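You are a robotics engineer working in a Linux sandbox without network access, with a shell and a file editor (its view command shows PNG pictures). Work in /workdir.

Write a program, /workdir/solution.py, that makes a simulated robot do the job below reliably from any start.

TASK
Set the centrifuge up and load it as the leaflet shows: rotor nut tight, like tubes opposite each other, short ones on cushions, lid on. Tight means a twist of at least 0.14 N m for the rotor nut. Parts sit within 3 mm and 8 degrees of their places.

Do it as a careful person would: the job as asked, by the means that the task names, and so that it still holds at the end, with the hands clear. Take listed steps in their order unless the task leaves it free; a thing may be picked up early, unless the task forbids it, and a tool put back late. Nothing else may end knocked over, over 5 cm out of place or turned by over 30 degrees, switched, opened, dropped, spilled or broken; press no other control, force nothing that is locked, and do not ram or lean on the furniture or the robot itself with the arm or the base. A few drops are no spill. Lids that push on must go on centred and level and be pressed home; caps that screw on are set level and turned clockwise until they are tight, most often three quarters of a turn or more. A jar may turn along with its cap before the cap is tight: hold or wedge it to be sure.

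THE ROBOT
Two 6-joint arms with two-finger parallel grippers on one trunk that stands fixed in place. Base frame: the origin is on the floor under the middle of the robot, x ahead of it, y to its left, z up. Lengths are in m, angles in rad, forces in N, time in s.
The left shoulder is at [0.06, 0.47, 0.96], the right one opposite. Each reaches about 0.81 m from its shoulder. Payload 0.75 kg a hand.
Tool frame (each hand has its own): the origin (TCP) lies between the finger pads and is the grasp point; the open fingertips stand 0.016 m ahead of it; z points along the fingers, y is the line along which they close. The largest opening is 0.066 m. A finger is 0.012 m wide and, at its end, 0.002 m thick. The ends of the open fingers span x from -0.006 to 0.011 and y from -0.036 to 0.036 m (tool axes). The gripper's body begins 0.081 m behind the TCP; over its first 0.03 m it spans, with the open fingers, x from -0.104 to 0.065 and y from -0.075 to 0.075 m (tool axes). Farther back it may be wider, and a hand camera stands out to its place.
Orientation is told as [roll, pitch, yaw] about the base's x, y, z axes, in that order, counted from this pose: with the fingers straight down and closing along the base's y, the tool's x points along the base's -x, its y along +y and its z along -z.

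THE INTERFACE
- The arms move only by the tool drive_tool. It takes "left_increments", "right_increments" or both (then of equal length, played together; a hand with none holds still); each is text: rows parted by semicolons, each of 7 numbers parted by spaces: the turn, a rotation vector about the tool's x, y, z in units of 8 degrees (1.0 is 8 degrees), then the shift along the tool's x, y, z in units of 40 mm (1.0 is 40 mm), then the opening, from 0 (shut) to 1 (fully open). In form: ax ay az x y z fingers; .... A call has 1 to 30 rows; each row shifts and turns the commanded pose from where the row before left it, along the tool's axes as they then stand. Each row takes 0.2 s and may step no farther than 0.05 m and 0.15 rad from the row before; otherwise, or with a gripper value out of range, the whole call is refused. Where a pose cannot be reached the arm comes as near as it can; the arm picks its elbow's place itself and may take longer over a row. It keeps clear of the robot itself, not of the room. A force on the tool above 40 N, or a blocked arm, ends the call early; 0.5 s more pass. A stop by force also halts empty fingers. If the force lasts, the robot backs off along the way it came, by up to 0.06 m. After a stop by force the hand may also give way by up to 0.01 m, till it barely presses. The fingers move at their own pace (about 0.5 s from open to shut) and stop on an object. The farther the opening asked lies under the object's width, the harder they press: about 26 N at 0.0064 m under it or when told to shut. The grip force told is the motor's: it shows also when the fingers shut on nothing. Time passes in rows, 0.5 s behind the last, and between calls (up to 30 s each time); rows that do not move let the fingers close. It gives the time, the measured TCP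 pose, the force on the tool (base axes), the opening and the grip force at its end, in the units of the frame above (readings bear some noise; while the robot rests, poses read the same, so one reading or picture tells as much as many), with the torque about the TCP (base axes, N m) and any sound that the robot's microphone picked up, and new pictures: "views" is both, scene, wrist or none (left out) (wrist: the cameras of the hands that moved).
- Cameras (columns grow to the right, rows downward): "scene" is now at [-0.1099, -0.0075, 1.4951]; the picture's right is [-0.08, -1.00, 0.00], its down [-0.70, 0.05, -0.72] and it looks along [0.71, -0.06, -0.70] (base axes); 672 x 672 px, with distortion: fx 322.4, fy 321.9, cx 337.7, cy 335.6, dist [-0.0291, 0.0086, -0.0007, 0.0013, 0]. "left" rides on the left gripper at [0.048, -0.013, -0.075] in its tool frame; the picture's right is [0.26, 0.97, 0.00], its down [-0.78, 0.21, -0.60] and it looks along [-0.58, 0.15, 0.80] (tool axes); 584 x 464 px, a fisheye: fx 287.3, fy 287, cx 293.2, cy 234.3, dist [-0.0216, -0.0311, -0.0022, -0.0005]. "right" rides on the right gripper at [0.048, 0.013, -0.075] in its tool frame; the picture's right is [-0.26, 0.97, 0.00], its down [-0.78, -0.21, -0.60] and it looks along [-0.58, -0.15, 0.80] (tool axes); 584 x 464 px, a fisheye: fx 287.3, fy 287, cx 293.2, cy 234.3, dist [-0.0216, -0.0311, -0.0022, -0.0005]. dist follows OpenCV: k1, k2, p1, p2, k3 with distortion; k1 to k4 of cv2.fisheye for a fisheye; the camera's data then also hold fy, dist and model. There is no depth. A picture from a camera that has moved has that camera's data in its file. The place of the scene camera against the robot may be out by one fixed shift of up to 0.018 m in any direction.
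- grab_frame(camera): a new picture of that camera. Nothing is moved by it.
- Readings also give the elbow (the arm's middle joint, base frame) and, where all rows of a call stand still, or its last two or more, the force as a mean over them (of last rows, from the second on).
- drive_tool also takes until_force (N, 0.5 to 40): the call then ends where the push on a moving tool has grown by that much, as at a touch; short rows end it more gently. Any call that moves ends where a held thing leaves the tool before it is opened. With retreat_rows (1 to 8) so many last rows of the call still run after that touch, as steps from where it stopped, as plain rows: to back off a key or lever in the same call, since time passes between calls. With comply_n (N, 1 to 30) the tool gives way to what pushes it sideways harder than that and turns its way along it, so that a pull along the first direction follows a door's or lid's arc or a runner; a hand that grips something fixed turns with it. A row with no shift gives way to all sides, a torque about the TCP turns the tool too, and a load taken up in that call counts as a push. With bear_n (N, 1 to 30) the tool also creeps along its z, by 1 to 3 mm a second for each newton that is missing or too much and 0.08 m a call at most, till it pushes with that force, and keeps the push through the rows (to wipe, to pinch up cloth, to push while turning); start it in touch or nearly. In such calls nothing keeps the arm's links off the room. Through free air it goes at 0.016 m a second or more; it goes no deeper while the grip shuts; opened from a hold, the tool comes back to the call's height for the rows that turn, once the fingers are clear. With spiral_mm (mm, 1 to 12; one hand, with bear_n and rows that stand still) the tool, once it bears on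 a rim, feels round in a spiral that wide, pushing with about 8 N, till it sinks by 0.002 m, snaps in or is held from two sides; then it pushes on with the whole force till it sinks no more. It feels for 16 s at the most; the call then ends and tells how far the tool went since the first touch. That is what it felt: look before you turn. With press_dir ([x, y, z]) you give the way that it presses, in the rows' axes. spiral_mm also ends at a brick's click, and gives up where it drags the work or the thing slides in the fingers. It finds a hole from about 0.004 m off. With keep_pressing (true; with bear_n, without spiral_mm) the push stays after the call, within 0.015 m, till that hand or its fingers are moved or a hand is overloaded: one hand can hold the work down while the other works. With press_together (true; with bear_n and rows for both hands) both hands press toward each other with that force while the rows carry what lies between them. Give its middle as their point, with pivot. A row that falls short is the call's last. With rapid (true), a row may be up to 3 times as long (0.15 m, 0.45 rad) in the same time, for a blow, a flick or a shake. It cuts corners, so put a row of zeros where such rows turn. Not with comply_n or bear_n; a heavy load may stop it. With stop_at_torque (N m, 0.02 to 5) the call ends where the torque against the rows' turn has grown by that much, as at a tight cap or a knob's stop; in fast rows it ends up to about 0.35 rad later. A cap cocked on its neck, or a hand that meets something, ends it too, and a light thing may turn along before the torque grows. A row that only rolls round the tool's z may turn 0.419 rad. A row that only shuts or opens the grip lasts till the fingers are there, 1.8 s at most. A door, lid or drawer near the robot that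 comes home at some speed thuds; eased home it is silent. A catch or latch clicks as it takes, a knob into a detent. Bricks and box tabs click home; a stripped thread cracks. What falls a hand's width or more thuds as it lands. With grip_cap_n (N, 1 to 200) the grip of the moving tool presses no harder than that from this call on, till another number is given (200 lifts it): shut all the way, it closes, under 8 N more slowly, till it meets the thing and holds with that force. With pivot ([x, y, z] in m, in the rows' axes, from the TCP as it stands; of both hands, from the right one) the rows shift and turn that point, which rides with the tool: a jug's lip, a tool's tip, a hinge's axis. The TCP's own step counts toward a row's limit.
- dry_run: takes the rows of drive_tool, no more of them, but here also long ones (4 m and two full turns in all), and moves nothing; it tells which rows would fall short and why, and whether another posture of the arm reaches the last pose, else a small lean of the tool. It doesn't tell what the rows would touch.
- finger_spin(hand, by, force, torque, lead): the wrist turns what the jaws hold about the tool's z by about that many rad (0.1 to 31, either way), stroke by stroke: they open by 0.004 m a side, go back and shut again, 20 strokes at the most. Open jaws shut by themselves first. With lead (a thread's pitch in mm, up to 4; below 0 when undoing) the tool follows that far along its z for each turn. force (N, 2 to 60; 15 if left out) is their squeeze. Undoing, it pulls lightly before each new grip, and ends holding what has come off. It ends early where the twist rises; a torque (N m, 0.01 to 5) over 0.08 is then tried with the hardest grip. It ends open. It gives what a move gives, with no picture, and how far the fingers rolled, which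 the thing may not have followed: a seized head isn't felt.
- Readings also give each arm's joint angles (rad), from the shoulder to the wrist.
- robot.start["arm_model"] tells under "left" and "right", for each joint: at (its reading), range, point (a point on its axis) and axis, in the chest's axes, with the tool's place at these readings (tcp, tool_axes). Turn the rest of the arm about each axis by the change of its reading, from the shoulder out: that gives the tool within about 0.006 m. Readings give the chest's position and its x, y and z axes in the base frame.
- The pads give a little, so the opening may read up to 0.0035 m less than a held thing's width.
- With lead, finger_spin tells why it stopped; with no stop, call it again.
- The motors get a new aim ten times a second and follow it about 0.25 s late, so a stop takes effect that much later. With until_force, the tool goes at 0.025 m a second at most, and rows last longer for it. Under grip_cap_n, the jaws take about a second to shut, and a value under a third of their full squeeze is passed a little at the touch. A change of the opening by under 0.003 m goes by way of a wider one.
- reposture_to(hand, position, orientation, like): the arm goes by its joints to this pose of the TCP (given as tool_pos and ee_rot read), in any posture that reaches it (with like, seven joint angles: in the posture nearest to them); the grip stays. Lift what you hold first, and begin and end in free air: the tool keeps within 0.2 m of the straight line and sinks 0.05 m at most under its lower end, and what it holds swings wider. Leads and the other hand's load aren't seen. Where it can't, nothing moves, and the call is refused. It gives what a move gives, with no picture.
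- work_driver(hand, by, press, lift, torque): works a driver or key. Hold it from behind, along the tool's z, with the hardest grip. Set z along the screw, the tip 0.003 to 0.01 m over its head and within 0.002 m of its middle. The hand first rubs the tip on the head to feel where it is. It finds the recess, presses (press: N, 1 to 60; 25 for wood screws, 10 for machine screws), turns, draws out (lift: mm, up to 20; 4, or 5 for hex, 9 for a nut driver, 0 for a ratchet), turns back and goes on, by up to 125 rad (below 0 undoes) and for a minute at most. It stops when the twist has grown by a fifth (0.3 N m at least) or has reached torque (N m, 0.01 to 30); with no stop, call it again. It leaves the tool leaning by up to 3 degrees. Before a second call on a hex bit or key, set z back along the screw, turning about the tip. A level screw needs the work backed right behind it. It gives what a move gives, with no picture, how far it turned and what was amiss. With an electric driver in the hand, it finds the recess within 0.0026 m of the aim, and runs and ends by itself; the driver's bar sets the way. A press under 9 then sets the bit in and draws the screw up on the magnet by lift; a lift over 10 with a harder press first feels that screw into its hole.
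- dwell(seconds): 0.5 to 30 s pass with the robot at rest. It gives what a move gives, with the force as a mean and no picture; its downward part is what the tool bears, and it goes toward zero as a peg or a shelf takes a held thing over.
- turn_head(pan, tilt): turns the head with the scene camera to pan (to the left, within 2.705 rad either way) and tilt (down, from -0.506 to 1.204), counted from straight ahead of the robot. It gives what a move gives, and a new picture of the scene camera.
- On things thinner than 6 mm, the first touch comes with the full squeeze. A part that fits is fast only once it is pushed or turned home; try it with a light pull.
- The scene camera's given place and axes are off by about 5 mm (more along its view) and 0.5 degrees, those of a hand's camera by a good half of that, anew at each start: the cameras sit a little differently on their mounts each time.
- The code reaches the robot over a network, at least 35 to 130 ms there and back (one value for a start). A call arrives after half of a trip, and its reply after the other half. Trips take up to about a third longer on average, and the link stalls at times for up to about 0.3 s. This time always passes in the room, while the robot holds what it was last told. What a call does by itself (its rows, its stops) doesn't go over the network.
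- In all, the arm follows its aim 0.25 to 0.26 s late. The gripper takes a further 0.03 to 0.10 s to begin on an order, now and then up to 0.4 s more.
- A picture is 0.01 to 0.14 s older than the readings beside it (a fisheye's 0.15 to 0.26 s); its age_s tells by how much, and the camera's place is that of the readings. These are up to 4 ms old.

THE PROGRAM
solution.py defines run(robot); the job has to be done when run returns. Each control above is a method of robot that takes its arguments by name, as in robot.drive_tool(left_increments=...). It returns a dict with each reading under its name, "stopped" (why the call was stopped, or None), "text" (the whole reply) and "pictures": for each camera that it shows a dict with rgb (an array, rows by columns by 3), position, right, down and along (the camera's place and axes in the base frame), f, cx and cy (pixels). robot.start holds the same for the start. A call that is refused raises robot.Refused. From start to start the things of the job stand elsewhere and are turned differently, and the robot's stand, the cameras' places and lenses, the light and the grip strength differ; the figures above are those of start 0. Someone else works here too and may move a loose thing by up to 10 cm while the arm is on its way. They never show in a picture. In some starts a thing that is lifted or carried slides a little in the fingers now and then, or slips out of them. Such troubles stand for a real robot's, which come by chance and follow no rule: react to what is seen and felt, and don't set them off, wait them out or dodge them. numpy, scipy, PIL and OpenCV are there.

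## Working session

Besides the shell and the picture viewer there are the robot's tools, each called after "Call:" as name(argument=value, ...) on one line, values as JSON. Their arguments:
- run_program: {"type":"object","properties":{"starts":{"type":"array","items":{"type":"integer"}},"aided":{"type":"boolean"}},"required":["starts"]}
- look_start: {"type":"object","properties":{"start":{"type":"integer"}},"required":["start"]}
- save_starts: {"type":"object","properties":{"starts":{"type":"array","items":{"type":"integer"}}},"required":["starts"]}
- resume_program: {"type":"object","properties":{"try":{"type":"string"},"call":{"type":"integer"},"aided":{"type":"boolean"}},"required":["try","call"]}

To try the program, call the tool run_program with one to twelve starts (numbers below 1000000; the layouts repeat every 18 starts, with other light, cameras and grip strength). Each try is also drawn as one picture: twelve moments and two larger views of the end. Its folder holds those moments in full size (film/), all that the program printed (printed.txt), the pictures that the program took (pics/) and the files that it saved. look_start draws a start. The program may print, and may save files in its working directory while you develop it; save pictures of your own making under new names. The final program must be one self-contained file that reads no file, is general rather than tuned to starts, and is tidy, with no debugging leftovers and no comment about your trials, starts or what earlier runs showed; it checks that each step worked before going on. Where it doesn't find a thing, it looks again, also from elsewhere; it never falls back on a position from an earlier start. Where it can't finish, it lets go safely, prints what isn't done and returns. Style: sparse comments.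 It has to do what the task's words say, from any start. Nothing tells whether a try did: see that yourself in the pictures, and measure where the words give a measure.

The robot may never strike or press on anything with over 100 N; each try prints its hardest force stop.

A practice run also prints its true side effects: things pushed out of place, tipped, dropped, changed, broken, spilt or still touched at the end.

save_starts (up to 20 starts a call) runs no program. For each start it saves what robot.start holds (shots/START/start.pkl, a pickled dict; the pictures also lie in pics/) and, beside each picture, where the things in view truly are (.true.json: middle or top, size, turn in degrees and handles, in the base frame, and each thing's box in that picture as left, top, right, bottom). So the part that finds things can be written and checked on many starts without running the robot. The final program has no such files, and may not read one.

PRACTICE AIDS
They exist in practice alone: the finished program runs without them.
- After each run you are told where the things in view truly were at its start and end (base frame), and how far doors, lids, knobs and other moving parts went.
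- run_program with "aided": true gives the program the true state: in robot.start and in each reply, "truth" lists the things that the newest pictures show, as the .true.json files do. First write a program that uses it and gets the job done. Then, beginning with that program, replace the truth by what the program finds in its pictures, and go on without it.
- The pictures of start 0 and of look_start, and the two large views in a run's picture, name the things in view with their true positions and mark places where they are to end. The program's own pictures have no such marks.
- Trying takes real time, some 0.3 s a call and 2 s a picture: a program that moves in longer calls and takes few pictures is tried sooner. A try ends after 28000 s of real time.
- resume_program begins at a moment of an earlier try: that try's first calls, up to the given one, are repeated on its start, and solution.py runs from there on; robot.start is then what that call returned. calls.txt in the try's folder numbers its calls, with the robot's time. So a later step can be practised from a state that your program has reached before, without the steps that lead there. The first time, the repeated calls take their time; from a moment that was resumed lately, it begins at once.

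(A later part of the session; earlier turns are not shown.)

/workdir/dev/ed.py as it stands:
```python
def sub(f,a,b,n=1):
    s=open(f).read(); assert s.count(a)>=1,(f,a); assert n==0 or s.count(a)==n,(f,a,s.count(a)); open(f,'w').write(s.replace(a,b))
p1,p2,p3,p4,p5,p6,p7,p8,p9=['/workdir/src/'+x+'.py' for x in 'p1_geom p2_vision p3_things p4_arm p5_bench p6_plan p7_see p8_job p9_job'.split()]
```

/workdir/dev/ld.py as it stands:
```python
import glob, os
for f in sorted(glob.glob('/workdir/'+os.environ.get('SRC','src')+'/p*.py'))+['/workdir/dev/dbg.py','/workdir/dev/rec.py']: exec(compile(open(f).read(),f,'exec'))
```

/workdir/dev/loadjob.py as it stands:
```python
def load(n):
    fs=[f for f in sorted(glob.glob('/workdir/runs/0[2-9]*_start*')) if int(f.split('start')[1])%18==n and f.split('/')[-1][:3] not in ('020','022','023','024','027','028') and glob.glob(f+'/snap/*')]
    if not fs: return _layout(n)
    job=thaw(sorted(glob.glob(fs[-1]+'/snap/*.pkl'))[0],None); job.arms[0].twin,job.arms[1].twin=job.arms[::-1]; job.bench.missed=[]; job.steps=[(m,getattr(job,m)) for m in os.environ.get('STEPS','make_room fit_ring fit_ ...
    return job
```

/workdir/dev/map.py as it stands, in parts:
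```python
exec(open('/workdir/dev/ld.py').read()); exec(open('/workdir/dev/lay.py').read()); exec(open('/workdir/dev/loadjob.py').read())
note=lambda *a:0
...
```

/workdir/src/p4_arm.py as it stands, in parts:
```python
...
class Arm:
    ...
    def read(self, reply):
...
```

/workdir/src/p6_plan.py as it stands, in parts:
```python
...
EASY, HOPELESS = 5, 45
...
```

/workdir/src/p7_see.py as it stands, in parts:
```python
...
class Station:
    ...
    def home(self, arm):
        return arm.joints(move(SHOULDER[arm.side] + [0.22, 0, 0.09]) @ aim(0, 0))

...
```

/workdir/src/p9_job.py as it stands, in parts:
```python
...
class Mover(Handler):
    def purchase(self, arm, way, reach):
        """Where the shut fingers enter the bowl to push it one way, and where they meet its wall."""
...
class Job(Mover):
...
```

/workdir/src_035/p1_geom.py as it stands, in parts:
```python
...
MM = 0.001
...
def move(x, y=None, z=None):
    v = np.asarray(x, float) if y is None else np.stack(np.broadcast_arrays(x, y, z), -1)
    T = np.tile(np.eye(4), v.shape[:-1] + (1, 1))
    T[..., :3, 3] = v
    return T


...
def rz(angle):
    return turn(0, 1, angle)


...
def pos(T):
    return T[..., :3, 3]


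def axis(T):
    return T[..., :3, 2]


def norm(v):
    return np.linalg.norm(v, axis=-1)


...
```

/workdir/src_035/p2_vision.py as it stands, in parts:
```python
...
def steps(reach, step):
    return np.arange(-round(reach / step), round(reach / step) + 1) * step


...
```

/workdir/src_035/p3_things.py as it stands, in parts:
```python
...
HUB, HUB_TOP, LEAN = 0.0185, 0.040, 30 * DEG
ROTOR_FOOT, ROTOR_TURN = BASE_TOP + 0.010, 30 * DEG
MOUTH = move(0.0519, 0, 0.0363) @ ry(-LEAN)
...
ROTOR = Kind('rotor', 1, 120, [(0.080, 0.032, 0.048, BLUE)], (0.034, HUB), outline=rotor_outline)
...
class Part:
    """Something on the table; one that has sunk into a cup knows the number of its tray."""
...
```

```bash
cd /workdir && cat src/p3_things.py; cat dev/e36.py | head -80
```

```text
# ---------------------------------------------------------------- the hand

STROKE, PAD = 0.066, np.array([0.0037, 0, 0.0115])
# Sections of a finger, in mm: z, the span of x, and the span of y counted outward from half the opening.
FINGER = np.array([[16.5, -1, 8.5, -0.6, 1.5], [0, -7, 12, 1, 8.6], [-18, -13.5, 15.5, 2.8, 16.3], [-36, -20, 19, 4.5, 24],
                   [-48, -24.5, 28, 5, 28], [-57, -27, 27, 6, 28], [-81, -22, 22, 6, 28]]) * MM
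FINGER_EDGES = np.array([[[-2.2, -0.25, 12.0], [-24.9, 6.0, -50.8]], [[3.05, -0.63, 15.34], [0.09, -0.61, 15.48]],
                         [[15.5, 17.0, -19.4], [8.57, 2.24, 15.2]], [[0.51, 1.87, -7.15], [-14.0, 5.8, -47.5]],
                         [[6.53, 3.76, -23.7], [3.19, 1.79, -5.76]]]) * MM


def finger_outline(eye):
    found = []
    for sign in (1, -1):
        for (a, b), count in zip((FINGER_EDGES + [0, STROKE / 2, 0]) * [1, sign, 1], (20, 5, 16, 14, 10)):
            found.append(line(a, b, count, sign * DARK))
    return np.vstack(found)


def finger_hulls(opening):
    corners = np.array([[[x, y + opening / 2, z] for x in (x0, x1) for y in (y0, y1)] for z, x0, x1, y0, y1 in FINGER])
    return [corners[i:i + 2].reshape(-1, 3) * [1, sign, 1] for i in range(len(FINGER) - 1) for sign in (1, -1)]


def body_boxes(side):
    y = 14.5 * MIRROR[side]
    return np.array([[[-24, -75, -111], [24, 75, -81]], [[24, y - 12, -98], [67, y + 12, -71]],
                     [[-104, -32, -145], [-50, 32, -103]], [[-50, -24, -145], [34, 24, -111]],
                     [[-36, -36, -235], [36, 36, -145]]]) * MM


def hand_hulls(side, opening):
    return finger_hulls(opening) + [np.array(list(itertools.product(*box.T))) for box in body_boxes(side)]


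def hand_points(side, opening):
    """Points on the hand's surface, closer together toward the fingertips."""
    found = []
    for z in np.array([16.5, 11, 4, -4, -13, -23, -34, -46, -58, -70]) * MM:
        x0, x1, y0, y1 = (np.interp(-z, -FINGER[:, 0], column) for column in FINGER.T[1:])
        found += [[x, sign * (y + opening / 2), z] for x in np.linspace(x0, x1, int((x1 - x0) / 0.012) + 3)
                  for y in (y0, y1) for sign in (1, -1)]
    for low, high in body_boxes(side):
        P = np.array(list(itertools.product(*(np.linspace(a, b, int((b - a) / 0.022) + 2) for a, b in zip(low, high)))))
        found += list(P[((P == low) | (P == high)).any(1)])
    return np.array(found)


# ---------------------------------------------------------------- the centrifuge, from its spindle's axis at the table

DECK, LEDGE, BOWL_FLOOR, BASE_TOP, SHAFT_TOP, STUD_TOP = 0.1007, 0.0944, 0.0308, 0.0418, 0.088, 0.108
RECESS, BOWL, BASE = 0.1052, 0.0969, 0.0236
BODY_MIDDLE, BODY_HALF, OVERHANG = np.array([-0.025, 0]), np.array([0.145, 0.12]), 0.025
BODY_CORNERS = np.array(list(itertools.product(*zip(BODY_MIDDLE - BODY_HALF, BODY_MIDDLE + BODY_HALF), (0, DECK))))


def rim_outline(eye):
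    recess, ledge = hoop(RECESS, DECK, 90, DARK), hoop(BOWL, LEDGE, 90, DARK)
    return np.vstack([recess[recess[:, :2] @ eye[:2] < 0.9 * RECESS ** 2],
                      ledge[(ledge[:, :2] @ eye[:2] < 0.9 * BOWL ** 2) & seen_through(ledge, eye, RECESS - 2 * MM, DECK)]])


def label_outline(eye):
    corners = [[x, y, DECK] for x, y in ((-0.158, -0.1047), (-0.1184, -0.1047), (-0.1184, 0.1047), (-0.158, 0.1047))]
    return np.vstack([line(corners[i], corners[(i + 1) % 4], (8, 30)[i % 2], DARK) for i in range(4)])


def deck_outline(eye):
    return np.vstack([rim_outline(eye), label_outline(eye)])


def machine_outline(eye):
    inside = np.vstack([hoop(BOWL, BOWL_FLOOR, 90, -DARK), cylinder(eye, BASE, BOWL_FLOOR, BASE_TOP, DARK)])
    inside = inside[seen_through(inside, eye, RECESS - 2 * MM, DECK) & seen_through(inside, eye, BOWL - 2 * MM, LEDGE)]
    return np.vstack([deck_outline(eye), inside])


def machine_gap(P):
    r, z = norm(P[:, :2]), P[:, 2]
    body = box_gap(*(abs(P[:, :2] - BODY_MIDDLE) - BODY_HALF).T, z - DECK)
    hollow = np.minimum(box_gap(r - BOWL, BOWL_FLOOR - z), box_gap(r - RECESS, LEDGE - z))
    spindle = [box_gap(r - radius, z - top) for radius, top in ((BASE, BASE_TOP), (0.0064, SHAFT_TOP), (0.003, STUD_TOP))]
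    return np.min([np.maximum(body, -hollow), *spindle], 0)


# ---------------------------------------------------------------- the leaflet, from the middle of its lower edge

CARD_HALF, CARD_HEIGHT, CARD_LEAN = 0.21, 0.312, ry(20 * DEG)


def leaflet_outline(eye):
    corners = carry(CARD_LEAN, [[0, y * CARD_HALF, z * CARD_HEIGHT] for y, z in ((-1, 0), (-1, 1), (1, 1), (1, 0))])
    return np.vstack([line(corners[i], corners[(i + 1) % 4], 25, ORANGE if i == 3 else -DARK) for i in range(4)])


def leaflet_gap(P):
    x, y, z = (P @ CARD_LEAN[:3, :3]).T
    return box_gap(-x, abs(y) - CARD_HALF, z - CARD_HEIGHT)


# ---------------------------------------------------------------- the rotor, with a hole on its x axis

HUB, HUB_TOP, LEAN = 0.0185, 0.040, 30 * DEG
ROTOR_FOOT, ROTOR_TURN = BASE_TOP + 0.010, 30 * DEG
MOUTH = move(0.0519, 0, 0.0363) @ ry(-LEAN)


def rotor_outline(eye):
    def side(point):
        return point * [1, 0, 1] - [0, point[0] * np.tan(30 * DEG), 0], point + [0, point[0] * np.tan(30 * DEG), 0]

    crest, skirt = carry(MOUTH, [[0.0196, 0, 0], [0.0196, 0, -0.014]])
    found = [hoop(HUB, HUB_TOP, 36, ANY)]
    for k in range(6):
        facet = rz(k * 60 * DEG)
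        local = carry(inv(facet), eye)
        x, _, z = carry(inv(MOUTH), local)
        pieces = [line(*side(np.array([0.0059, 0, HUB_TOP])), 3, ANY)]
        if x > 0.0196:
            pieces.append(line(*side(skirt), 14, BLUE))
        elif z > 0.01:
            pieces.append(line(*side(crest), 14, BLUE))
        if z > 0.35 * norm(local - pos(MOUTH)):
            hole = placed(MOUTH, hoop(0.0102, 0, 24, ANY))
            pieces.append(hole[~behind(hole, local, HUB + MM, 0.02, HUB_TOP)])
        found.append(placed(facet, np.vstack(pieces)))
    return np.vstack(found)


def rotor_gap(P):
    r, z = norm(P[:, :2]), P[:, 2]
    out = np.max(abs(P[:, :2] @ [[1, 0.5, -0.5], [0, 0.866, 0.866]]), 1)
    funnel = np.maximum((z - MOUTH[2, 3] - (out - MOUTH[0, 3]) * np.tan(LEAN)) * np.cos(LEAN), z - 0.046)
    return np.minimum(np.max([funnel, out - 0.076, -z], 0), np.max([r - HUB, z - HUB_TOP, -z], 0))


# ---------------------------------------------------------------- the trays

TRAY_HALF, TRAY_FLOOR, TRAY_RIM, HOLDER_TOP, CUP = np.array([0.155, 0.125]), 0.004, 0.010, 0.028, 0.0108
HOLDERS = move(0.128, np.linspace(-0.1, 0.1, 6), 0)


def tray_outline(eye):
    corners = [[x * TRAY_HALF[0], y * TRAY_HALF[1], TRAY_RIM] for x, y in ((-1, -1), (1, -1), (1, 1), (-1, 1))]
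    return np.vstack([line(corners[i], corners[(i + 1) % 4], 25, ORANGE) for i in range(4)]
                     + [placed(T, hoop(CUP, HOLDER_TOP, 12, DARK)) for T in HOLDERS])


def tray_gap(P):
    rim = box_gap(abs((abs(P[:, :2]) - TRAY_HALF).max(1) + 2 * MM) - 2 * MM, P[:, 2] - TRAY_RIM)
    off = np.hypot(P[:, 0] - HOLDERS[0][0, 3], P[:, 1] - np.clip(P[:, 1] - wrap(P[:, 1] - 0.02, 0.04), -0.1, 0.1))
    return np.minimum(rim, box_gap(off - 0.0133, P[:, 2] - HOLDER_TOP))


def tipped(tray, outward, angles):
    """A tray rolled over one of its side edges."""
    edge = move(0, outward * TRAY_HALF[1], 0)
    T = tray @ edge @ rx(-outward * angles) @ inv(edge)
    low = carry(T, np.array([[0, TRAY_HALF[1], 0], [0, TRAY_HALF[1], TRAY_RIM], [0, 0.113, HOLDER_TOP]]) * [1, outward, 1])
    return move(0, 0, TABLE - low[..., 2].min(-1)) @ T


def box_gap(*beyond):
    return norm(np.maximum(np.stack(beyond, -1), 0)) + np.minimum(np.max(beyond, 0), 0)


# ---------------------------------------------------------------- the parts

class Kind:
    """A sort of part: cylinders (radius, bottom, top, colour), and where the fingers take it (height, radius)."""

    def __init__(self, name, count, hue, cylinders, grip, marks=(), outline=None, lies=False, gape=0.010):
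        self.name, self.count, self.hue, self.cylinders, self.lies = name, count, hue, cylinders, lies
        self.grip_height, self.grip_radius = grip
        self.opening = 2 * self.grip_radius + gape
        self.outline = outline or stack(cylinders, marks)
        self.radius, self.length = max(c[0] for c in cylinders), max(c[2] for c in cylinders)
        self.hulls = [np.vstack([hoop(r, z, 12, ANY)[:, :3] for z in (z0, z1)]) for r, z0, z1, _ in cylinders]
        self.patch = np.vstack([hull for hull, c in zip(self.hulls, cylinders) if c[3].any()])
        self.middle = np.array([0, 0, (self.patch[:, 2].min() + self.patch[:, 2].max()) / 2])

    def gap(self, P):
        if self is ROTOR:
            return rotor_gap(P)
        r, z = norm(P[:, :2]), P[:, 2]
        return np.min([box_gap(r - radius, z - z1, z0 - z) for radius, z0, z1, _ in self.cylinders], 0)


def tube(name, hue, colour, length):
    glass, cap, tip = (0.0063, 0.002, length - 0.016, ANY), (0.0079, length - 0.016, length, colour), 0.0058

    def outline(eye):
        E, ball = stack([glass, cap])(eye), placed(along(tip * UP, eye - tip * UP), hoop(tip, 0, 24, ANY))
        return np.vstack([E[E[:, 2] > 0.008], ball[(ball[:, 2] < tip + 0.1 * MM) & ~behind(ball, eye, *cap[:3])]])

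    return Kind(name, 2, hue, [glass, cap], (length - 0.007, 0.0079), outline=outline, lies=True)


KNOB = [(0.0100, 0.035, 0.0465, ANY), (0.0158, 0.0465, 0.060, DARK)]


def lid_outline(eye):
    rims = np.vstack([hoop(0.1034, 0.035, 70, ANY), hoop(0.1024, 0, 70, ANY)])
    return np.vstack([stack(KNOB)(eye), rims[~behind(rims, eye, 0.018, 0.035, 0.062)]])


RING = Kind('damper ring', 1, -41, [(0.0177, 0, 0.010, ORANGE)], (0.006, 0.0177), [(0.0077, 0.010, ANY)])
ROTOR = Kind('rotor', 1, 120, [(0.080, 0.032, 0.048, BLUE)], (0.034, HUB), outline=rotor_outline)
NUT = Kind('rotor nut', 1, None, [(0.0141, 0.0035, 0.0165, DARK)], (0.011, 0.0141),
           [(0.0078, 0.0175, ORANGE), (0.0034, 0.0175, DARK)])
SLEEVE = Kind('sleeve', 6, 4, [(0.0092, 0.0018, 0.0573, RED), (0.0115, 0.0573, 0.066, RED)], (0.062, 0.0115),
              [(0.0082, 0.066, DARK)], lies=True)
CUSHION = Kind('cushion', 2, None, [(0.0065, 0.0007, 0.0197, DARK)], (0.017, 0.0065), lies=True, gape=0.007)
GREEN_TUBE = tube('green tube', -148, GREEN, 0.0627)
PURPLE_TUBE = tube('purple tube', 57, PURPLE, 0.0827)
YELLOW_TUBE = tube('yellow tube', -84, YELLOW, 0.0827)
LID = Kind('lid', 1, None, [(0.1034, 0, 0.035, ANY)] + KNOB, (0.054, 0.0158), outline=lid_outline)
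HOLDER = Kind('cup', 0, None, [(0.0133, TRAY_FLOOR, HOLDER_TOP, DARK)], (0.020, 0.0133))
TUBES = [GREEN_TUBE, YELLOW_TUBE, PURPLE_TUBE]
KINDS = [ROTOR, SLEEVE, RING, LID, NUT, YELLOW_TUBE, PURPLE_TUBE, GREEN_TUBE, CUSHION]


def collar_outline(eye):
    E = SLEEVE.outline(eye)
    return E[E[:, 2] > 0.06]


class Part:
    """Something on the table; one that has sunk into a cup knows the number of its tray."""

    def __init__(self, kind, T, tray=None):
        self.kind, self.T, self.tray, self.seated = kind, T, tray, False

    def middle(self):
        return carry(self.T, self.kind.middle)

    def lying(self):
        return axis(self.T)[2] < 0.7

    def hulls(self):
        return [carry(self.T, hull) for hull in self.kind.hulls]

    def outline(self, eye):
        """What a resting part is found by: of a standing tube, the cap alone."""
        E = self.kind.outline(eye)
        return E[E[:, 6:].any(1)] if self.kind in TUBES and not self.lying() else E
exec(open('/workdir/dev/ed.py').read())
def between(f, a, b, new):
    s = open(f).read(); i = s.index(a); j = s.index(b, i); assert s.count(a) == 1; open(f, 'w').write(s[:i] + new + s[j:])

sub(p6, "        P = pos(grid(0, 0, 0, front + np.arange(0.01, 0.37, 0.02), M[1, 3] + steps(0.52, 0.02), 0))\n",
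        "        width = 0.52 if part.kind.radius < 0.02 else 0.6\n        P = pos(grid(0, 0, 0, front + np.arange(0.01, 0.37, 0.02), M[1, 3] + steps(width, 0.02), 0))\n")
sub(p6, '''    def next_move(self, arms, seats):
        """The arm, part and place of the easiest move that brings the filling of some seats nearer."""''',
'''    def next_moves(self, arms, seats):
        """The cost, arm, part and place of the easiest move that fills one of some seats, and of detours to it."""''')
sub(p6, "            return None, parts[i], seats[j]\n", "            return [(np.inf, None, parts[i], seats[j])]\n")
sub(p6, "        return self.choose(options)\n\n    def choose", "        return options\n\n    def choose")
between(p6, "    def room_needed(self, arms):", "    def with_tray(", '''    def access(self, arms, part, shift):
        """What it costs to take a part, with the centrifuge shifted and nothing else in the way."""
        bench, worse = copy.copy(self.bench), Part(part.kind, move(2 * MM, 0, -MM) @ part.T)
        bench.machine, bench.parts = Part(None, move(shift) @ bench.machine.T), []
        return max(EASY - 1, min((Planner(bench).pick_costs(arm, worse) + awkward(part.kind)).min() for arm in arms))

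    def shut_in(self, arms, part, shift):
        """Whether the centrifuge, after a shift, has a part behind it that is hard to take."""
        x, y, _ = part.middle() - pos(self.bench.machine.T) - shift
        return x > 0.05 and abs(y) < 0.25 and not self.bench.aboard(part) and self.access(arms, part, shift) > EASY + 1

    def room_needed(self, arms):
        """The shift of the centrifuge that lets a hand get at the parts behind it."""
        bench, M, stay = self.bench, self.bench.machine.T, np.zeros(3)
        parts = [p for p in bench.parts if self.shut_in(arms, p, stay)]
        others = np.array([p.middle() for p in bench.parts if not bench.aboard(p)])
        rims = np.vstack([carry(tray, tray_outline(UP)[:, :3]) for tray in bench.trays])
        most = max(0, carry(M, BODY_CORNERS[:4])[:, 0].mean() + OVERHANG - TABLE_EDGE)
        options = [(sum(self.access(arms, p, stay) for p in parts), stay)]
        for aside, forth in itertools.product((0, -0.028, 0.028), np.unique(np.minimum([0.02, 0.038, 0.055, 0.07, 0.085, 0.1], most))):
            shift = np.array([-forth, aside, 0])
            effort = 50 * norm(shift) + bool(aside) + (forth > most - 5 * MM) + 6 * len(bench.all(ROTOR, True))
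            to_parts, to_trays = (machine_gap(carry(inv(move(shift) @ M), P)).min() for P in (others, rims))
            if effort + (EASY - 1) * len(parts) < min(options, key=first)[0] and to_parts > 0.02 and (to_trays > 0.01 or not aside):
                options.append((effort + sum(self.access(arms, p, shift) for p in parts), shift))
        note('room', [p.kind.name[:4] for p in parts], round(most / MM), ' '.join('%.0f,%.0f:%.1f' % (*s[:2] / MM, c) for c, s in options), '->', min(options, key=first)[1] / MM)  #D
        return min(options, key=first)[1]

''')

between(p8, "    def clear_away(self, parts, deck=False):", "        def step():\n            options = [self.planner.relay(", '''    def clear_away(self, in_the_way, deck=False):
        """Moves the parts that meet a test to handier places, and first what hinders that."""
        def left():
            for kind in kinds:
                self.hunt(kind)
            return [part for part in self.bench.parts if not part.seated and in_the_way(part)]

''')
sub(p8, "        self.persist(step, lambda: not left(), 3 * len(spots) + 4)", '''        kinds = [part.kind for part in self.bench.parts if not part.seated and in_the_way(part)]
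        self.persist(step, lambda: not left(), 3 * len(kinds) + 4)''')

between(p9, "    def slide(self, by):", "    def take_tray(", '''    def purchase(self, arm, way, reach):
        """Where the shut fingers enter the bowl to push it one way, and where they meet its wall."""
        bench, spindle, P = self.bench, pos(self.bench.machine.T), hand_points(arm.side, 0)
        toward, (out, aside, depth) = way, (0.03, 0.05, 0.024)
        for rotor in bench.all(ROTOR, True):
            # With the rotor in, there is room only beside its flats.
            corners = (rotor.T @ rz(TURNS[2::4]))[:, :3, 0]
            toward, (out, aside, depth) = corners[np.argmax(corners @ way)], (0.076, 0.044, 0.019)
        side = np.cross(toward, UP) * np.sign(toward[0]) * MIRROR[arm.side]
        turn, tilt, roll = np.array(list(itertools.product(TURNS, np.arange(5, 60, 5) * DEG, TURNS))).T
        T = move(spindle + (LEDGE - depth) * UP + out * toward + aside * side) @ aim(turn, tilt) @ rz(roll) @ move(-PAD)
        across = ((carry(T, P) - spindle) @ side).min(1)
        extra = (strain(arm.joints(move((reach + 0.065 - out) * way) @ T)) + 20 * (axis(T) @ way - 0.2) ** 2 + tilt
                 + 300 * np.maximum(aside - 0.02 - across, 0))
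        cost = self.planner.cost(arm, [T, move(0.012 * UP) @ T], 0, extra=extra)
        T, free = T[cost.argmin()], np.arange(0, 0.06, MM)[:, None] * way
        note('slide', arm.side, round(cost.min(), 1), six(T), arm.joints(T).round(2))  #D
        if cost.min() > 5 * EASY:
            raise Trouble('the %s hand cannot shift the centrifuge' % arm.side)
        return arm, T, move(free[np.argmax(machine_gap(carry(inv(bench.machine.T) @ move(free) @ T, P).reshape(-1, 3)).reshape(len(free), -1).min(1) < 0)]) @ T

    def slide(self, by):
        """Shifts the centrifuge over the table with the shut fingers of both hands in its bowl."""
        machine, way, reach = self.bench.machine, unit(by), norm(by) + 0.009
        starts = [self.purchase(arm, way, reach) for arm in self.arms]
        for arm, T, _ in starts:
            arm.fix, self.watcher = np.eye(4), None
```

```bash
cd /workdir && cat > dev/pu.py <<'E'
exec(open('/workdir/dev/ld.py').read()); exec(open('/workdir/dev/lay.py').read()); exec(open('/workdir/dev/loadjob.py').read())
import inspect, textwrap
src=open('/workdir/src/p9_job.py').read()
i=src.index('    def purchase'); j=src.index('    def slide')
old_gap=rotor_gap
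def new_gap(P):
    r, z = norm(P[:, :2]), P[:, 2]
    out = np.max(abs(P[:, :2] @ [[1, 0.5, -0.5], [0, 0.866, 0.866]]), 1)
    funnel = np.maximum((z - MOUTH[2, 3] - (out - MOUTH[0, 3]) * np.tan(LEAN)) * np.cos(LEAN), z - 0.046)
    flank = np.maximum(out - 0.076, (out - 0.076) * np.cos(LEAN) + (z - 0.034) * np.sin(LEAN))
    return np.minimum(np.max([funnel, flank, -z], 0), np.max([r - HUB, z - HUB_TOP, -z], 0))
for L in (2,9):
  job=load(L); b=job.bench
  r=Part(ROTOR,b.machine.T@move(0,0,ROTOR_FOOT)@rz(ROTOR_TURN)); r.seated=True; b.parts=[r]
  for g in (old_gap,new_gap):
    rotor_gap=g
    for out,aside,depth in ((0.076,0.044,0.013),(0.076,0.044,0.010),(0.074,0.043,0.013),(0.074,0.043,0.010),(0.074,0.043,0.007)):
        exec(textwrap.dedent(src[i:j]).replace('(0.076, 0.044, 0.019)',str((out,aside,depth))).replace('5 * EASY','999'))
        res=[]
        def note(*a): res.append(a[2])
        for way in (np.array([-1.,0,0]),np.array([1.,0,0])):
            for a in job.arms:
                a.q=job.home(a); _,T,touch=purchase(job,a,way,0.05); res.append('(%.2f t%.0f f%.0f)'%(axis(T)@way,np.degrees(np.arccos(-axis(T)[2])),norm(pos(T)-pos(touch))/MM))
        print(L,g.__name__,out,depth,*res,flush=True)
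E
python3 dev/pu.py; grep -h "push " runs/034_start74/log.txt | head -40
```

```text
2 rotor_gap 0.076 0.013 18.7 (0.25 t30 f0) 19.1 (-0.00 t5 f2) 18.9 (0.13 t15 f0) 24.3 (0.29 t35 f0)
2 rotor_gap 0.076 0.01 14.6 (0.13 t15 f2) 13.7 (0.07 t15 f2) 11.8 (0.21 t25 f1) 16.0 (0.35 t30 f0)
2 rotor_gap 0.074 0.013 18.3 (0.11 t25 f0) 17.7 (0.13 t30 f0) 16.7 (0.11 t25 f0) 23.2 (0.29 t35 f0)
2 rotor_gap 0.074 0.01 11.0 (0.25 t30 f0) 12.1 (0.11 t25 f1) 11.5 (0.11 t25 f1) 13.7 (0.29 t35 f0)
2 rotor_gap 0.074 0.007 7.7 (0.25 t30 f2) 7.6 (0.13 t30 f2) 5.3 (0.11 t25 f3) 10.6 (0.29 t35 f2)
2 new_gap 0.076 0.013 15.0 (0.22 t15 f2) 14.0 (0.21 t25 f1) 14.3 (0.30 t20 f2) 17.8 (0.41 t35 f0)
2 new_gap 0.076 0.01 12.7 (0.30 t20 f3) 12.0 (0.29 t35 f1) 9.9 (0.18 t15 f3) 14.1 (0.41 t35 f0)
2 new_gap 0.074 0.013 10.3 (0.21 t25 f2) 12.1 (0.25 t30 f0) 10.7 (0.21 t25 f1) 16.6 (0.41 t35 f1)
2 new_gap 0.074 0.01 7.8 (0.25 t30 f2) 8.6 (0.13 t30 f1) 8.0 (0.24 t20 f4) 10.3 (0.29 t35 f1)
2 new_gap 0.074 0.007 5.2 (0.29 t35 f4) 4.7 (0.29 t35 f4) 4.2 (0.21 t25 f3) 4.8 (0.41 t35 f3)
9 rotor_gap 0.076 0.013 19.5 (0.29 t35 f0) 18.0 (0.25 t30 f0) 36.2 (0.35 t45 f0) 15.9 (0.02 t5 f2)
9 rotor_gap 0.076 0.01 15.9 (0.00 t15 f1) 14.2 (0.13 t15 f2) 21.9 (0.35 t45 f0) 10.5 (0.07 t15 f2)
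9 rotor_gap 0.074 0.013 18.5 (0.13 t30 f0) 18.0 (0.11 t25 f0) 34.0 (0.35 t45 f0) 17.2 (0.11 t25 f0)
9 rotor_gap 0.074 0.01 12.4 (0.11 t25 f1) 11.1 (0.25 t30 f1) 21.1 (0.35 t45 f0) 11.0 (0.07 t15 f3)
9 rotor_gap 0.074 0.007 7.8 (0.11 t25 f2) 7.8 (0.25 t30 f2) 15.2 (0.35 t45 f0) 4.8 (0.11 t25 f2)
9 new_gap 0.076 0.013 16.0 (0.21 t25 f1) 15.2 (0.22 t15 f3) 23.0 (0.50 t45 f0) 14.2 (0.30 t20 f2)
9 new_gap 0.076 0.01 12.5 (0.29 t35 f1) 12.5 (0.30 t20 f3) 16.4 (0.50 t45 f0) 9.1 (0.18 t15 f3)
9 new_gap 0.074 0.013 12.7 (0.13 t30 f0) 10.8 (0.21 t25 f2) 23.1 (0.50 t45 f0) 11.0 (0.21 t25 f1)
9 new_gap 0.074 0.01 8.8 (0.13 t30 f1) 7.3 (0.25 t30 f2) 15.3 (0.50 t45 f1) 7.8 (0.24 t20 f4)
9 new_gap 0.074 0.007 5.1 (0.29 t35 f4) 5.4 (0.29 t35 f4) 10.1 (0.35 t45 f2) 4.3 (0.21 t25 f3)
 63  262    push -2 0 [ 5.5 -4.9 -0.7]
 64  264    push -1 3 [9.  8.  1.5]
 65  265    push 0 4 [ 9.6 -7.1 -0.4]
 66  266    push 1 6 [13.1 10.7  0.9]
 67  268    push 2 4 [ 15.1 -11.3   1.6]
 68  269    push 5 9 [14.3  9.4  1.5]
 69  270    push 7 9 [ 13.9 -10.4   0.3]
 70  271    push 9 13 [15.2  8.7  2.8]
 71  273    push 10 12 [ 14.9 -10.8   0.5]
 72  274    push 14 14 [12.4  7.7  2.3]
 73  275    push 15 13 [15.8 -9.9  1.7]
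 74  276    push 17 14 [13.3 11.1 -3. ]
 75  279    push 20 13 [15.9 -6.9  3.4]
 76  280    push 25 14 [13.3  5.6  5.1]
 77  281    push 29 12 [15.5 -7.1  3.6]
 78  283    push 34 14 [13.1  6.8  3.7]
 79  284    push 38 12 [13.3 -4.8  3.6]
 80  286    push 43 14 [12.   6.1  5.2]
 81  287    push 48 12 [15.6 -5.8  3.2]
 82  288    push 53 15 [11.8  6.7  4.6]
 83  289    push 57 13 [13.8 -5.7  4.6]
 84  291    push 63 14 [10.6  7.7  4.1]
119  407    push 1 2 [-4.   2.4  0.6]
120  408    push 3 4 [-5.1 -4.9  1.9]
121  410    push 4 2 [-7.   1.2  4.2]
122  411    push 6 5 [-6.9 -1.9  1.7]
123  412    push 8 3 [-7.3  1.   4.5]
124  414    push 10 6 [-11.8  -2.3   3.3]
125  415    push 11 4 [-9.4 -0.1  4.2]
126  417    push 12 8 [-13.2  -1.6   4.1]
127  418    push 13 4 [-14.5   1.2   6.7]
128  420    push 14 9 [-15.7  -1.    4.7]
129  421    push 14 5 [-18.5   1.2   7.3]
130  423    push 15 10 [-16.8   0.7   5.4]
131  425    push 15 5 [-19.2  -0.1   6.1]
132  426    push 17 11 [-18.5   3.7   7.8]
133  428    push 18 6 [-22.6   0.1  14.7]
134  429    push 20 14 [-14.1   6.6   2.8]
135  430    push 21 7 [-21.7  -1.4  12.1]
136  431    push 22 15 [-12.3  10.6   0.2]
```

```bash
cd /workdir && python3 - <<'E'
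exec(open('/workdir/dev/ed.py').read())
sub(p9,"(0.076, 0.044, 0.019)","(0.074, 0.043, 0.009)")
sub(p3,"""    return np.minimum(np.max([funnel, out - 0.076, -z], 0)""","""    flank = np.maximum(out - 0.076, (out - 0.076) * np.cos(LEAN) + (z - 0.034) * np.sin(LEAN))
    return np.minimum(np.max([funnel, flank, -z], 0)""")
open('/workdir/dev/skiproom.py','w').write('''
_init = Job.__init__
def _skip(self, robot):
    _init(self, robot); del self.steps[1]
Job.__init__ = _skip
''')
E
(STEPS="fit_ring fit_rotor fit_nut fit_sleeves fit_cushions fit_tubes" python3 dev/plan.py 11 17 7 > v/plan_a.txt 2>&1 &  STEPS="fit_ring fit_rotor fit_nut fit_sleeves" python3 dev/plan.py 2 5 13 > v/plan_b.txt 2>&1; wait); cat v/plan_a.txt v/plan_b.txt; ls runs/034_start74/snap
```

```text
the left hand cannot shift the centrifuge
the left hand cannot shift the centrifuge
the left hand cannot shift the centrifuge
the left hand cannot shift the centrifuge
the left hand cannot shift the centrifuge
L11 sle:r3.7/60/e0.76,1.15 cus:l1.1/10/e2.26,1.00 cus:l1.8/15/e2.34,0.95 ([gree], 93, 0,0:30.4 -20,0:22.8 -38,0:13.6 -55,0:12.8 -20,28:21.3, ->, array([-55.,   0.,   0.])) slidel6.7 slider7.1 gre:l1.5/40/e0.75,1.74>[0.42 0.32] slidel28.2 !!the left hand cannot shift the centrifuge slidel28.2 !!the left hand cannot shift the centrifuge slidel28.2 !!the left hand cannot shift the centrifuge slidel28.2 !!the left hand cannot shift the centrifuge !!the left hand cannot shift the centrifuge 62s
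the right hand cannot shift the centrifuge
the right hand cannot shift the centrifuge
the right hand cannot shift the centrifuge
the right hand cannot shift the centrifuge
the right hand cannot shift the centrifuge
the right hand cannot shift the centrifuge
the right hand cannot shift the centrifuge
the right hand cannot shift the centrifuge
the right hand cannot shift the centrifuge
the right hand cannot shift the centrifuge
the right hand cannot shift the centrifuge
the right hand cannot shift the centrifuge
the right hand cannot shift the centrifuge
the right hand cannot shift the centrifuge
the right hand cannot shift the centrifuge
the right hand cannot shift the centrifuge
the right hand cannot shift the centrifuge
the right hand cannot shift the centrifuge
the right hand cannot shift the centrifuge
the right hand cannot shift the centrifuge
the right hand cannot shift the centrifuge
the right hand cannot shift the centrifuge
the right hand cannot shift the centrifuge
the right hand cannot shift the centrifuge
the right hand cannot shift the centrifuge
the right hand cannot shift the centrifuge
the right hand cannot shift the centrifuge
the right hand cannot shift the centrifuge
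the right hand cannot shift the centrifuge
the right hand cannot shift the centrifuge
the right hand cannot shift the centrifuge
the right hand cannot shift the centrifuge
the right hand cannot shift the centrifuge
the right hand cannot shift the centrifuge
the right hand cannot shift the centrifuge
the right hand cannot shift the centrifuge
the right hand cannot shift the centrifuge
the right hand cannot shift the centrifuge
the right hand cannot shift the centrifuge
the right hand cannot shift the centrifuge
the right hand cannot shift the centrifuge
the right hand cannot shift the centrifuge
the right hand cannot shift the centrifuge
the right hand cannot shift the centrifuge
the right hand cannot shift the centrifuge
the right hand cannot shift the centrifuge
the right hand cannot shift the centrifuge
the right hand cannot shift the centrifuge
the right hand cannot shift the centrifuge
the right hand cannot shift the centrifuge
the right hand cannot shift the centrifuge
the right hand cannot shift the centrifuge
the right hand cannot shift the centrifuge
the right hand cannot shift the centrifuge
the right hand cannot shift the centrifuge
the right hand cannot shift the centrifuge
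the right hand cannot shift the centrifuge
the right hand cannot shift the centrifuge
the right hand cannot shift the centrifuge
the right hand cannot shift the centrifuge
the right hand cannot shift the centrifuge
the right hand cannot shift the centrifuge
the right hand cannot shift the centrifuge
the right hand cannot shift the centrifuge
the right hand cannot shift the centrifuge
the right hand cannot shift the centrifuge
the right hand cannot shift the centrifuge
the right hand cannot shift the centrifuge
the right hand cannot shift the centrifuge
the right hand cannot shift the centrifuge
the right hand cannot shift the centrifuge
the right hand cannot shift the centrifuge
the right hand cannot shift the centrifuge
the right hand cannot shift the centrifuge
the right hand cannot shift the centrifuge
the right hand cannot shift the centrifuge
the right hand cannot shift the centrifuge
the right hand cannot shift the centrifuge
the right hand cannot shift the centrifuge
the right hand cannot shift the centrifuge
the right hand cannot shift the centrifuge
the right hand cannot shift the centrifuge
the right hand cannot shift the centrifuge
the right hand cannot shift the centrifuge
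the right hand cannot shift the centrifuge
the right hand cannot shift the centrifuge
the right hand cannot shift the centrifuge
the right hand cannot shift the centrifuge
the right hand cannot shift the centrifuge
the right hand cannot shift the centrifuge
the right hand cannot shift the centrifuge
the right hand cannot shift the centrifuge
the right hand cannot shift the centrifuge
the right hand cannot shift the centrifuge
the right hand cannot shift the centrifuge
the right hand cannot shift the centrifuge
the right hand cannot shift the centrifuge
the right hand cannot shift the centrifuge
the right hand cannot shift the centrifuge
the right hand cannot shift the centrifuge
the right hand cannot shift the centrifuge
the right hand cannot shift the centrifuge
the right hand cannot shift the centrifuge
the right hand cannot shift the centrifuge
the right hand cannot shift the centrifuge
the right hand cannot shift the centrifuge
the right hand cannot shift the centrifuge
the right hand cannot shift the centrifuge
the right hand cannot shift the centrifuge
the right hand cannot shift the centrifuge
L17 ([slee, roto], 66, 0,0:87.0 -20,0:34.6 -38,0:24.4 -55,0:17.0, ->, array([-55.,   0.,   0.])) slidel7.0 slider6.6 sle:r3.7/55/e0.72,1.46>[ 0.51 -0.45] rot:l4.2/45/e0.79,1.63>[0.47 0.39] slidel12.9 slider53.3 !!the right hand cannot shift the centrifuge slidel12.9 slider53.3 !!the right hand cannot shift the centrifuge slidel13.0 slider46.1 !!the right hand cannot shift the centrifuge slidel13.0 slider46.1 !!the right hand cannot shift the centrifuge !!the right hand cannot shift the centrifuge slidel16.7 slider53.3 !!the right hand cannot shift the centrifuge slidel16.7 slider53.3 !!the right hand cannot shift the centrifuge slidel16.7 slider46.1 !!the right hand cannot shift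 the centrifuge slidel16.7 slider46.1 !!the right hand cannot shift the centrifuge !!the right hand cannot shift the centrifuge slidel16.7 slider53.3 !!the right hand cannot shift the centrifuge slidel16.7 slider53.3 !!the right hand cannot shift the centrifuge slidel16.7 slider46.1 !!the right hand cannot shift the centrifuge slidel16.7 slider46.1 !!the right hand cannot shift the centrifuge !!the right hand cannot shift the centrifuge slidel16.7 slider53.3 !!the right hand cannot shift the centrifuge slidel16.7 slider53.3 !!the right hand cannot shift the centrifuge slidel16.7 slider46.1 !!the right hand cannot shift the centrifuge slidel16.7 slider46.1 !!the right hand cannot shift the centrifuge !!the right hand cannot shift the centrifuge slidel16.7 slider53.3 !!the right hand cannot shift the centrifuge slidel16.7 slider53.3 !!the right hand cannot shift the centrifuge slidel16.7 slider46.1 !!the right hand cannot shift the centrifuge slidel16.7 slider46.1 !!the right hand cannot shift the centrifuge !!the right hand cannot shift the centrifuge slidel16.7 slider53.3 !!the right hand cannot shift the centrifuge slidel16.7 slider53.3 !!the right hand cannot shift the centrifuge slidel16.7 slider46.1 !!the right hand cannot shift the centrifuge slidel16.7 slider46.1 !!the right hand cannot shift the centrifuge !!the right hand cannot shift the centrifuge slidel16.7 slider53.3 !!the right hand cannot shift the centrifuge slidel16.7 slider53.3 !!the right hand cannot shift the centrifuge slidel16.7 slider46.1 !!the right hand cannot shift the centrifuge slidel16.7 slider46.1 !!the right hand cannot shift the centrifuge !!the right hand cannot shift the centrifuge slidel16.7 slider53.3 !!the right hand cannot shift the centrifuge slidel16.7 slider53.3 !!the right hand cannot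 shift the centrifuge slidel16.7 slider46.1 !!the right hand cannot shift the centrifuge slidel16.7 slider46.1 !!the right hand cannot shift the centrifuge !!the right hand cannot shift the centrifuge slidel16.7 slider53.3 !!the right hand cannot shift the centrifuge slidel16.7 slider53.3 !!the right hand cannot shift the centrifuge slidel16.7 slider46.1 !!the right hand cannot shift the centrifuge slidel16.7 slider46.1 !!the right hand cannot shift the centrifuge !!the right hand cannot shift the centrifuge slidel16.7 slider53.3 !!the right hand cannot shift the centrifuge slidel16.7 slider53.3 !!the right hand cannot shift the centrifuge slidel16.7 slider46.1 !!the right hand cannot shift the centrifuge slidel16.7 slider46.1 !!the right hand cannot shift the centrifuge !!the right hand cannot shift the centrifuge slidel16.7 slider53.3 !!the right hand cannot shift the centrifuge slidel16.7 slider53.3 !!the right hand cannot shift the centrifuge slidel16.7 slider46.1 !!the right hand cannot shift the centrifuge slidel16.7 slider46.1 !!the right hand cannot shift the centrifuge !!the right hand cannot shift the centrifuge slidel16.7 slider53.3 !!the right hand cannot shift the centrifuge slidel16.7 slider53.3 !!the right hand cannot shift the centrifuge slidel16.7 slider46.1 !!the right hand cannot shift the centrifuge slidel16.7 slider46.1 !!the right hand cannot shift the centrifuge !!the right hand cannot shift the centrifuge slidel16.7 slider53.3 !!the right hand cannot shift the centrifuge slidel16.7 slider53.3 !!the right hand cannot shift the centrifuge slidel16.7 slider46.1 !!the right hand cannot shift the centrifuge slidel16.7 slider46.1 !!the right hand cannot shift the centrifuge !!the right hand cannot shift the centrifuge slidel16.7 slider53.3 !!the right hand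 cannot shift the centrifuge slidel16.7 slider53.3 !!the right hand cannot shift the centrifuge slidel16.7 slider46.1 !!the right hand cannot shift the centrifuge slidel16.7 slider46.1 !!the right hand cannot shift the centrifuge !!the right hand cannot shift the centrifuge slidel16.7 slider53.3 !!the right hand cannot shift the centrifuge slidel16.7 slider53.3 !!the right hand cannot shift the centrifuge slidel16.7 slider46.1 !!the right hand cannot shift the centrifuge slidel16.7 slider46.1 !!the right hand cannot shift the centrifuge !!the right hand cannot shift the centrifuge slidel16.7 slider53.3 !!the right hand cannot shift the centrifuge slidel16.7 slider53.3 !!the right hand cannot shift the centrifuge slidel16.7 slider46.1 !!the right hand cannot shift the centrifuge slidel16.7 slider46.1 !!the right hand cannot shift the centrifuge !!the right hand cannot shift the centrifuge slidel16.7 slider53.3 !!the right hand cannot shift the centrifuge slidel16.7 slider53.3 !!the right hand cannot shift the centrifuge slidel16.7 slider46.1 !!the right hand cannot shift the centrifuge slidel16.7 slider46.1 !!the right hand cannot shift the centrifuge !!the right hand cannot shift the centrifuge slidel16.7 slider53.3 !!the right hand cannot shift the centrifuge slidel16.7 slider53.3 !!the right hand cannot shift the centrifuge slidel16.7 slider46.1 !!the right hand cannot shift the centrifuge slidel16.7 slider46.1 !!the right hand cannot shift the centrifuge !!the right hand cannot shift the centrifuge slidel16.7 slider53.3 !!the right hand cannot shift the centrifuge slidel16.7 slider53.3 !!the right hand cannot shift the centrifuge slidel16.7 slider46.1 !!the right hand cannot shift the centrifuge slidel16.7 slider46.1 !!the right hand cannot shift the centrifuge !!the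 right hand cannot shift the centrifuge slidel16.7 slider53.3 !!the right hand cannot shift the centrifuge slidel16.7 slider53.3 !!the right hand cannot shift the centrifuge slidel16.7 slider46.1 !!the right hand cannot shift the centrifuge slidel16.7 slider46.1 !!the right hand cannot shift the centrifuge !!the right hand cannot shift the centrifuge slidel16.7 slider53.3 !!the right hand cannot shift the centrifuge slidel16.7 slider53.3 !!the right hand cannot shift the centrifuge slidel16.7 slider46.1 !!the right hand cannot shift the centrifuge slidel16.7 slider46.1 !!the right hand cannot shift the centrifuge !!the right hand cannot shift the centrifuge slidel16.7 slider53.3 !!the right hand cannot shift the centrifuge slidel16.7 slider53.3 !!the right hand cannot shift the centrifuge slidel16.7 slider46.1 !!the right hand cannot shift the centrifuge slidel16.7 slider46.1 !!the right hand cannot shift the centrifuge !!the right hand cannot shift the centrifuge FAIL the right hand cannot shift the centrifuge 237s
L7 ([slee], 68, 0,0:18.3 -20,0:11.0, ->, array([-20.,   0.,   0.])) slidel6.8 slider7.2 cus:l1.5/10/e0.97,0.84 cus:l2.7/20/e1.21,0.87 17s
the right hand cannot shift the centrifuge
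the right hand cannot shift the centrifuge
the right hand cannot shift the centrifuge
the right hand cannot shift the centrifuge
the right hand cannot shift the centrifuge
L2 ([slee], 87, 0,0:37.7 -20,0:25.2 -38,0:22.1 -55,0:12.8 -20,28:23.2, ->, array([-55.,   0.,   0.])) slidel7.7 slider7.4 sle:l2.9/50/e0.79,1.56>[0.52 0.56] slidel18.5 slider45.3 !!the right hand cannot shift the centrifuge slidel18.5 slider45.2 !!the right hand cannot shift the centrifuge slidel18.5 slider45.2 !!the right hand cannot shift the centrifuge slidel18.5 slider45.2 !!the right hand cannot shift the centrifuge !!the right hand cannot shift the centrifuge 47s
L5 ([slee], 74, 0,0:29.7 -20,0:11.0, ->, array([-20.,   0.,   0.])) slidel7.0 slider7.3 28s
the right hand cannot shift the centrifuge
the right hand cannot shift the centrifuge
the right hand cannot shift the centrifuge
the right hand cannot shift the centrifuge
the right hand cannot shift the centrifuge
L13 ([slee], 88, 0,0:40.4 -20,0:32.9 -38,0:15.5 -55,0:12.8 -20,28:36.3, ->, array([-55.,   0.,   0.])) slidel6.7 slider7.3 sle:r3.0/50/e0.68,1.64>[ 0.47 -0.58] slidel23.7 slider31.5 !!the right hand cannot shift the centrifuge slidel23.7 slider31.5 !!the right hand cannot shift the centrifuge slidel23.7 slider31.5 !!the right hand cannot shift the centrifuge slidel23.7 slider31.5 !!the right hand cannot shift the centrifuge !!the right hand cannot shift the centrifuge 43s
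0059.pkl
0114.pkl
0156.pkl
0193.pkl
0228.pkl
0259.pkl
0373.pkl
0447.pkl
0478.pkl
0510.pkl
0541.pkl
0575.pkl
0605.pkl
0631.pkl
0662.pkl
0695.pkl
0728.pkl
0760.pkl
0791.pkl
0823.pkl
0852.pkl
0883.pkl
0897.pkl
```

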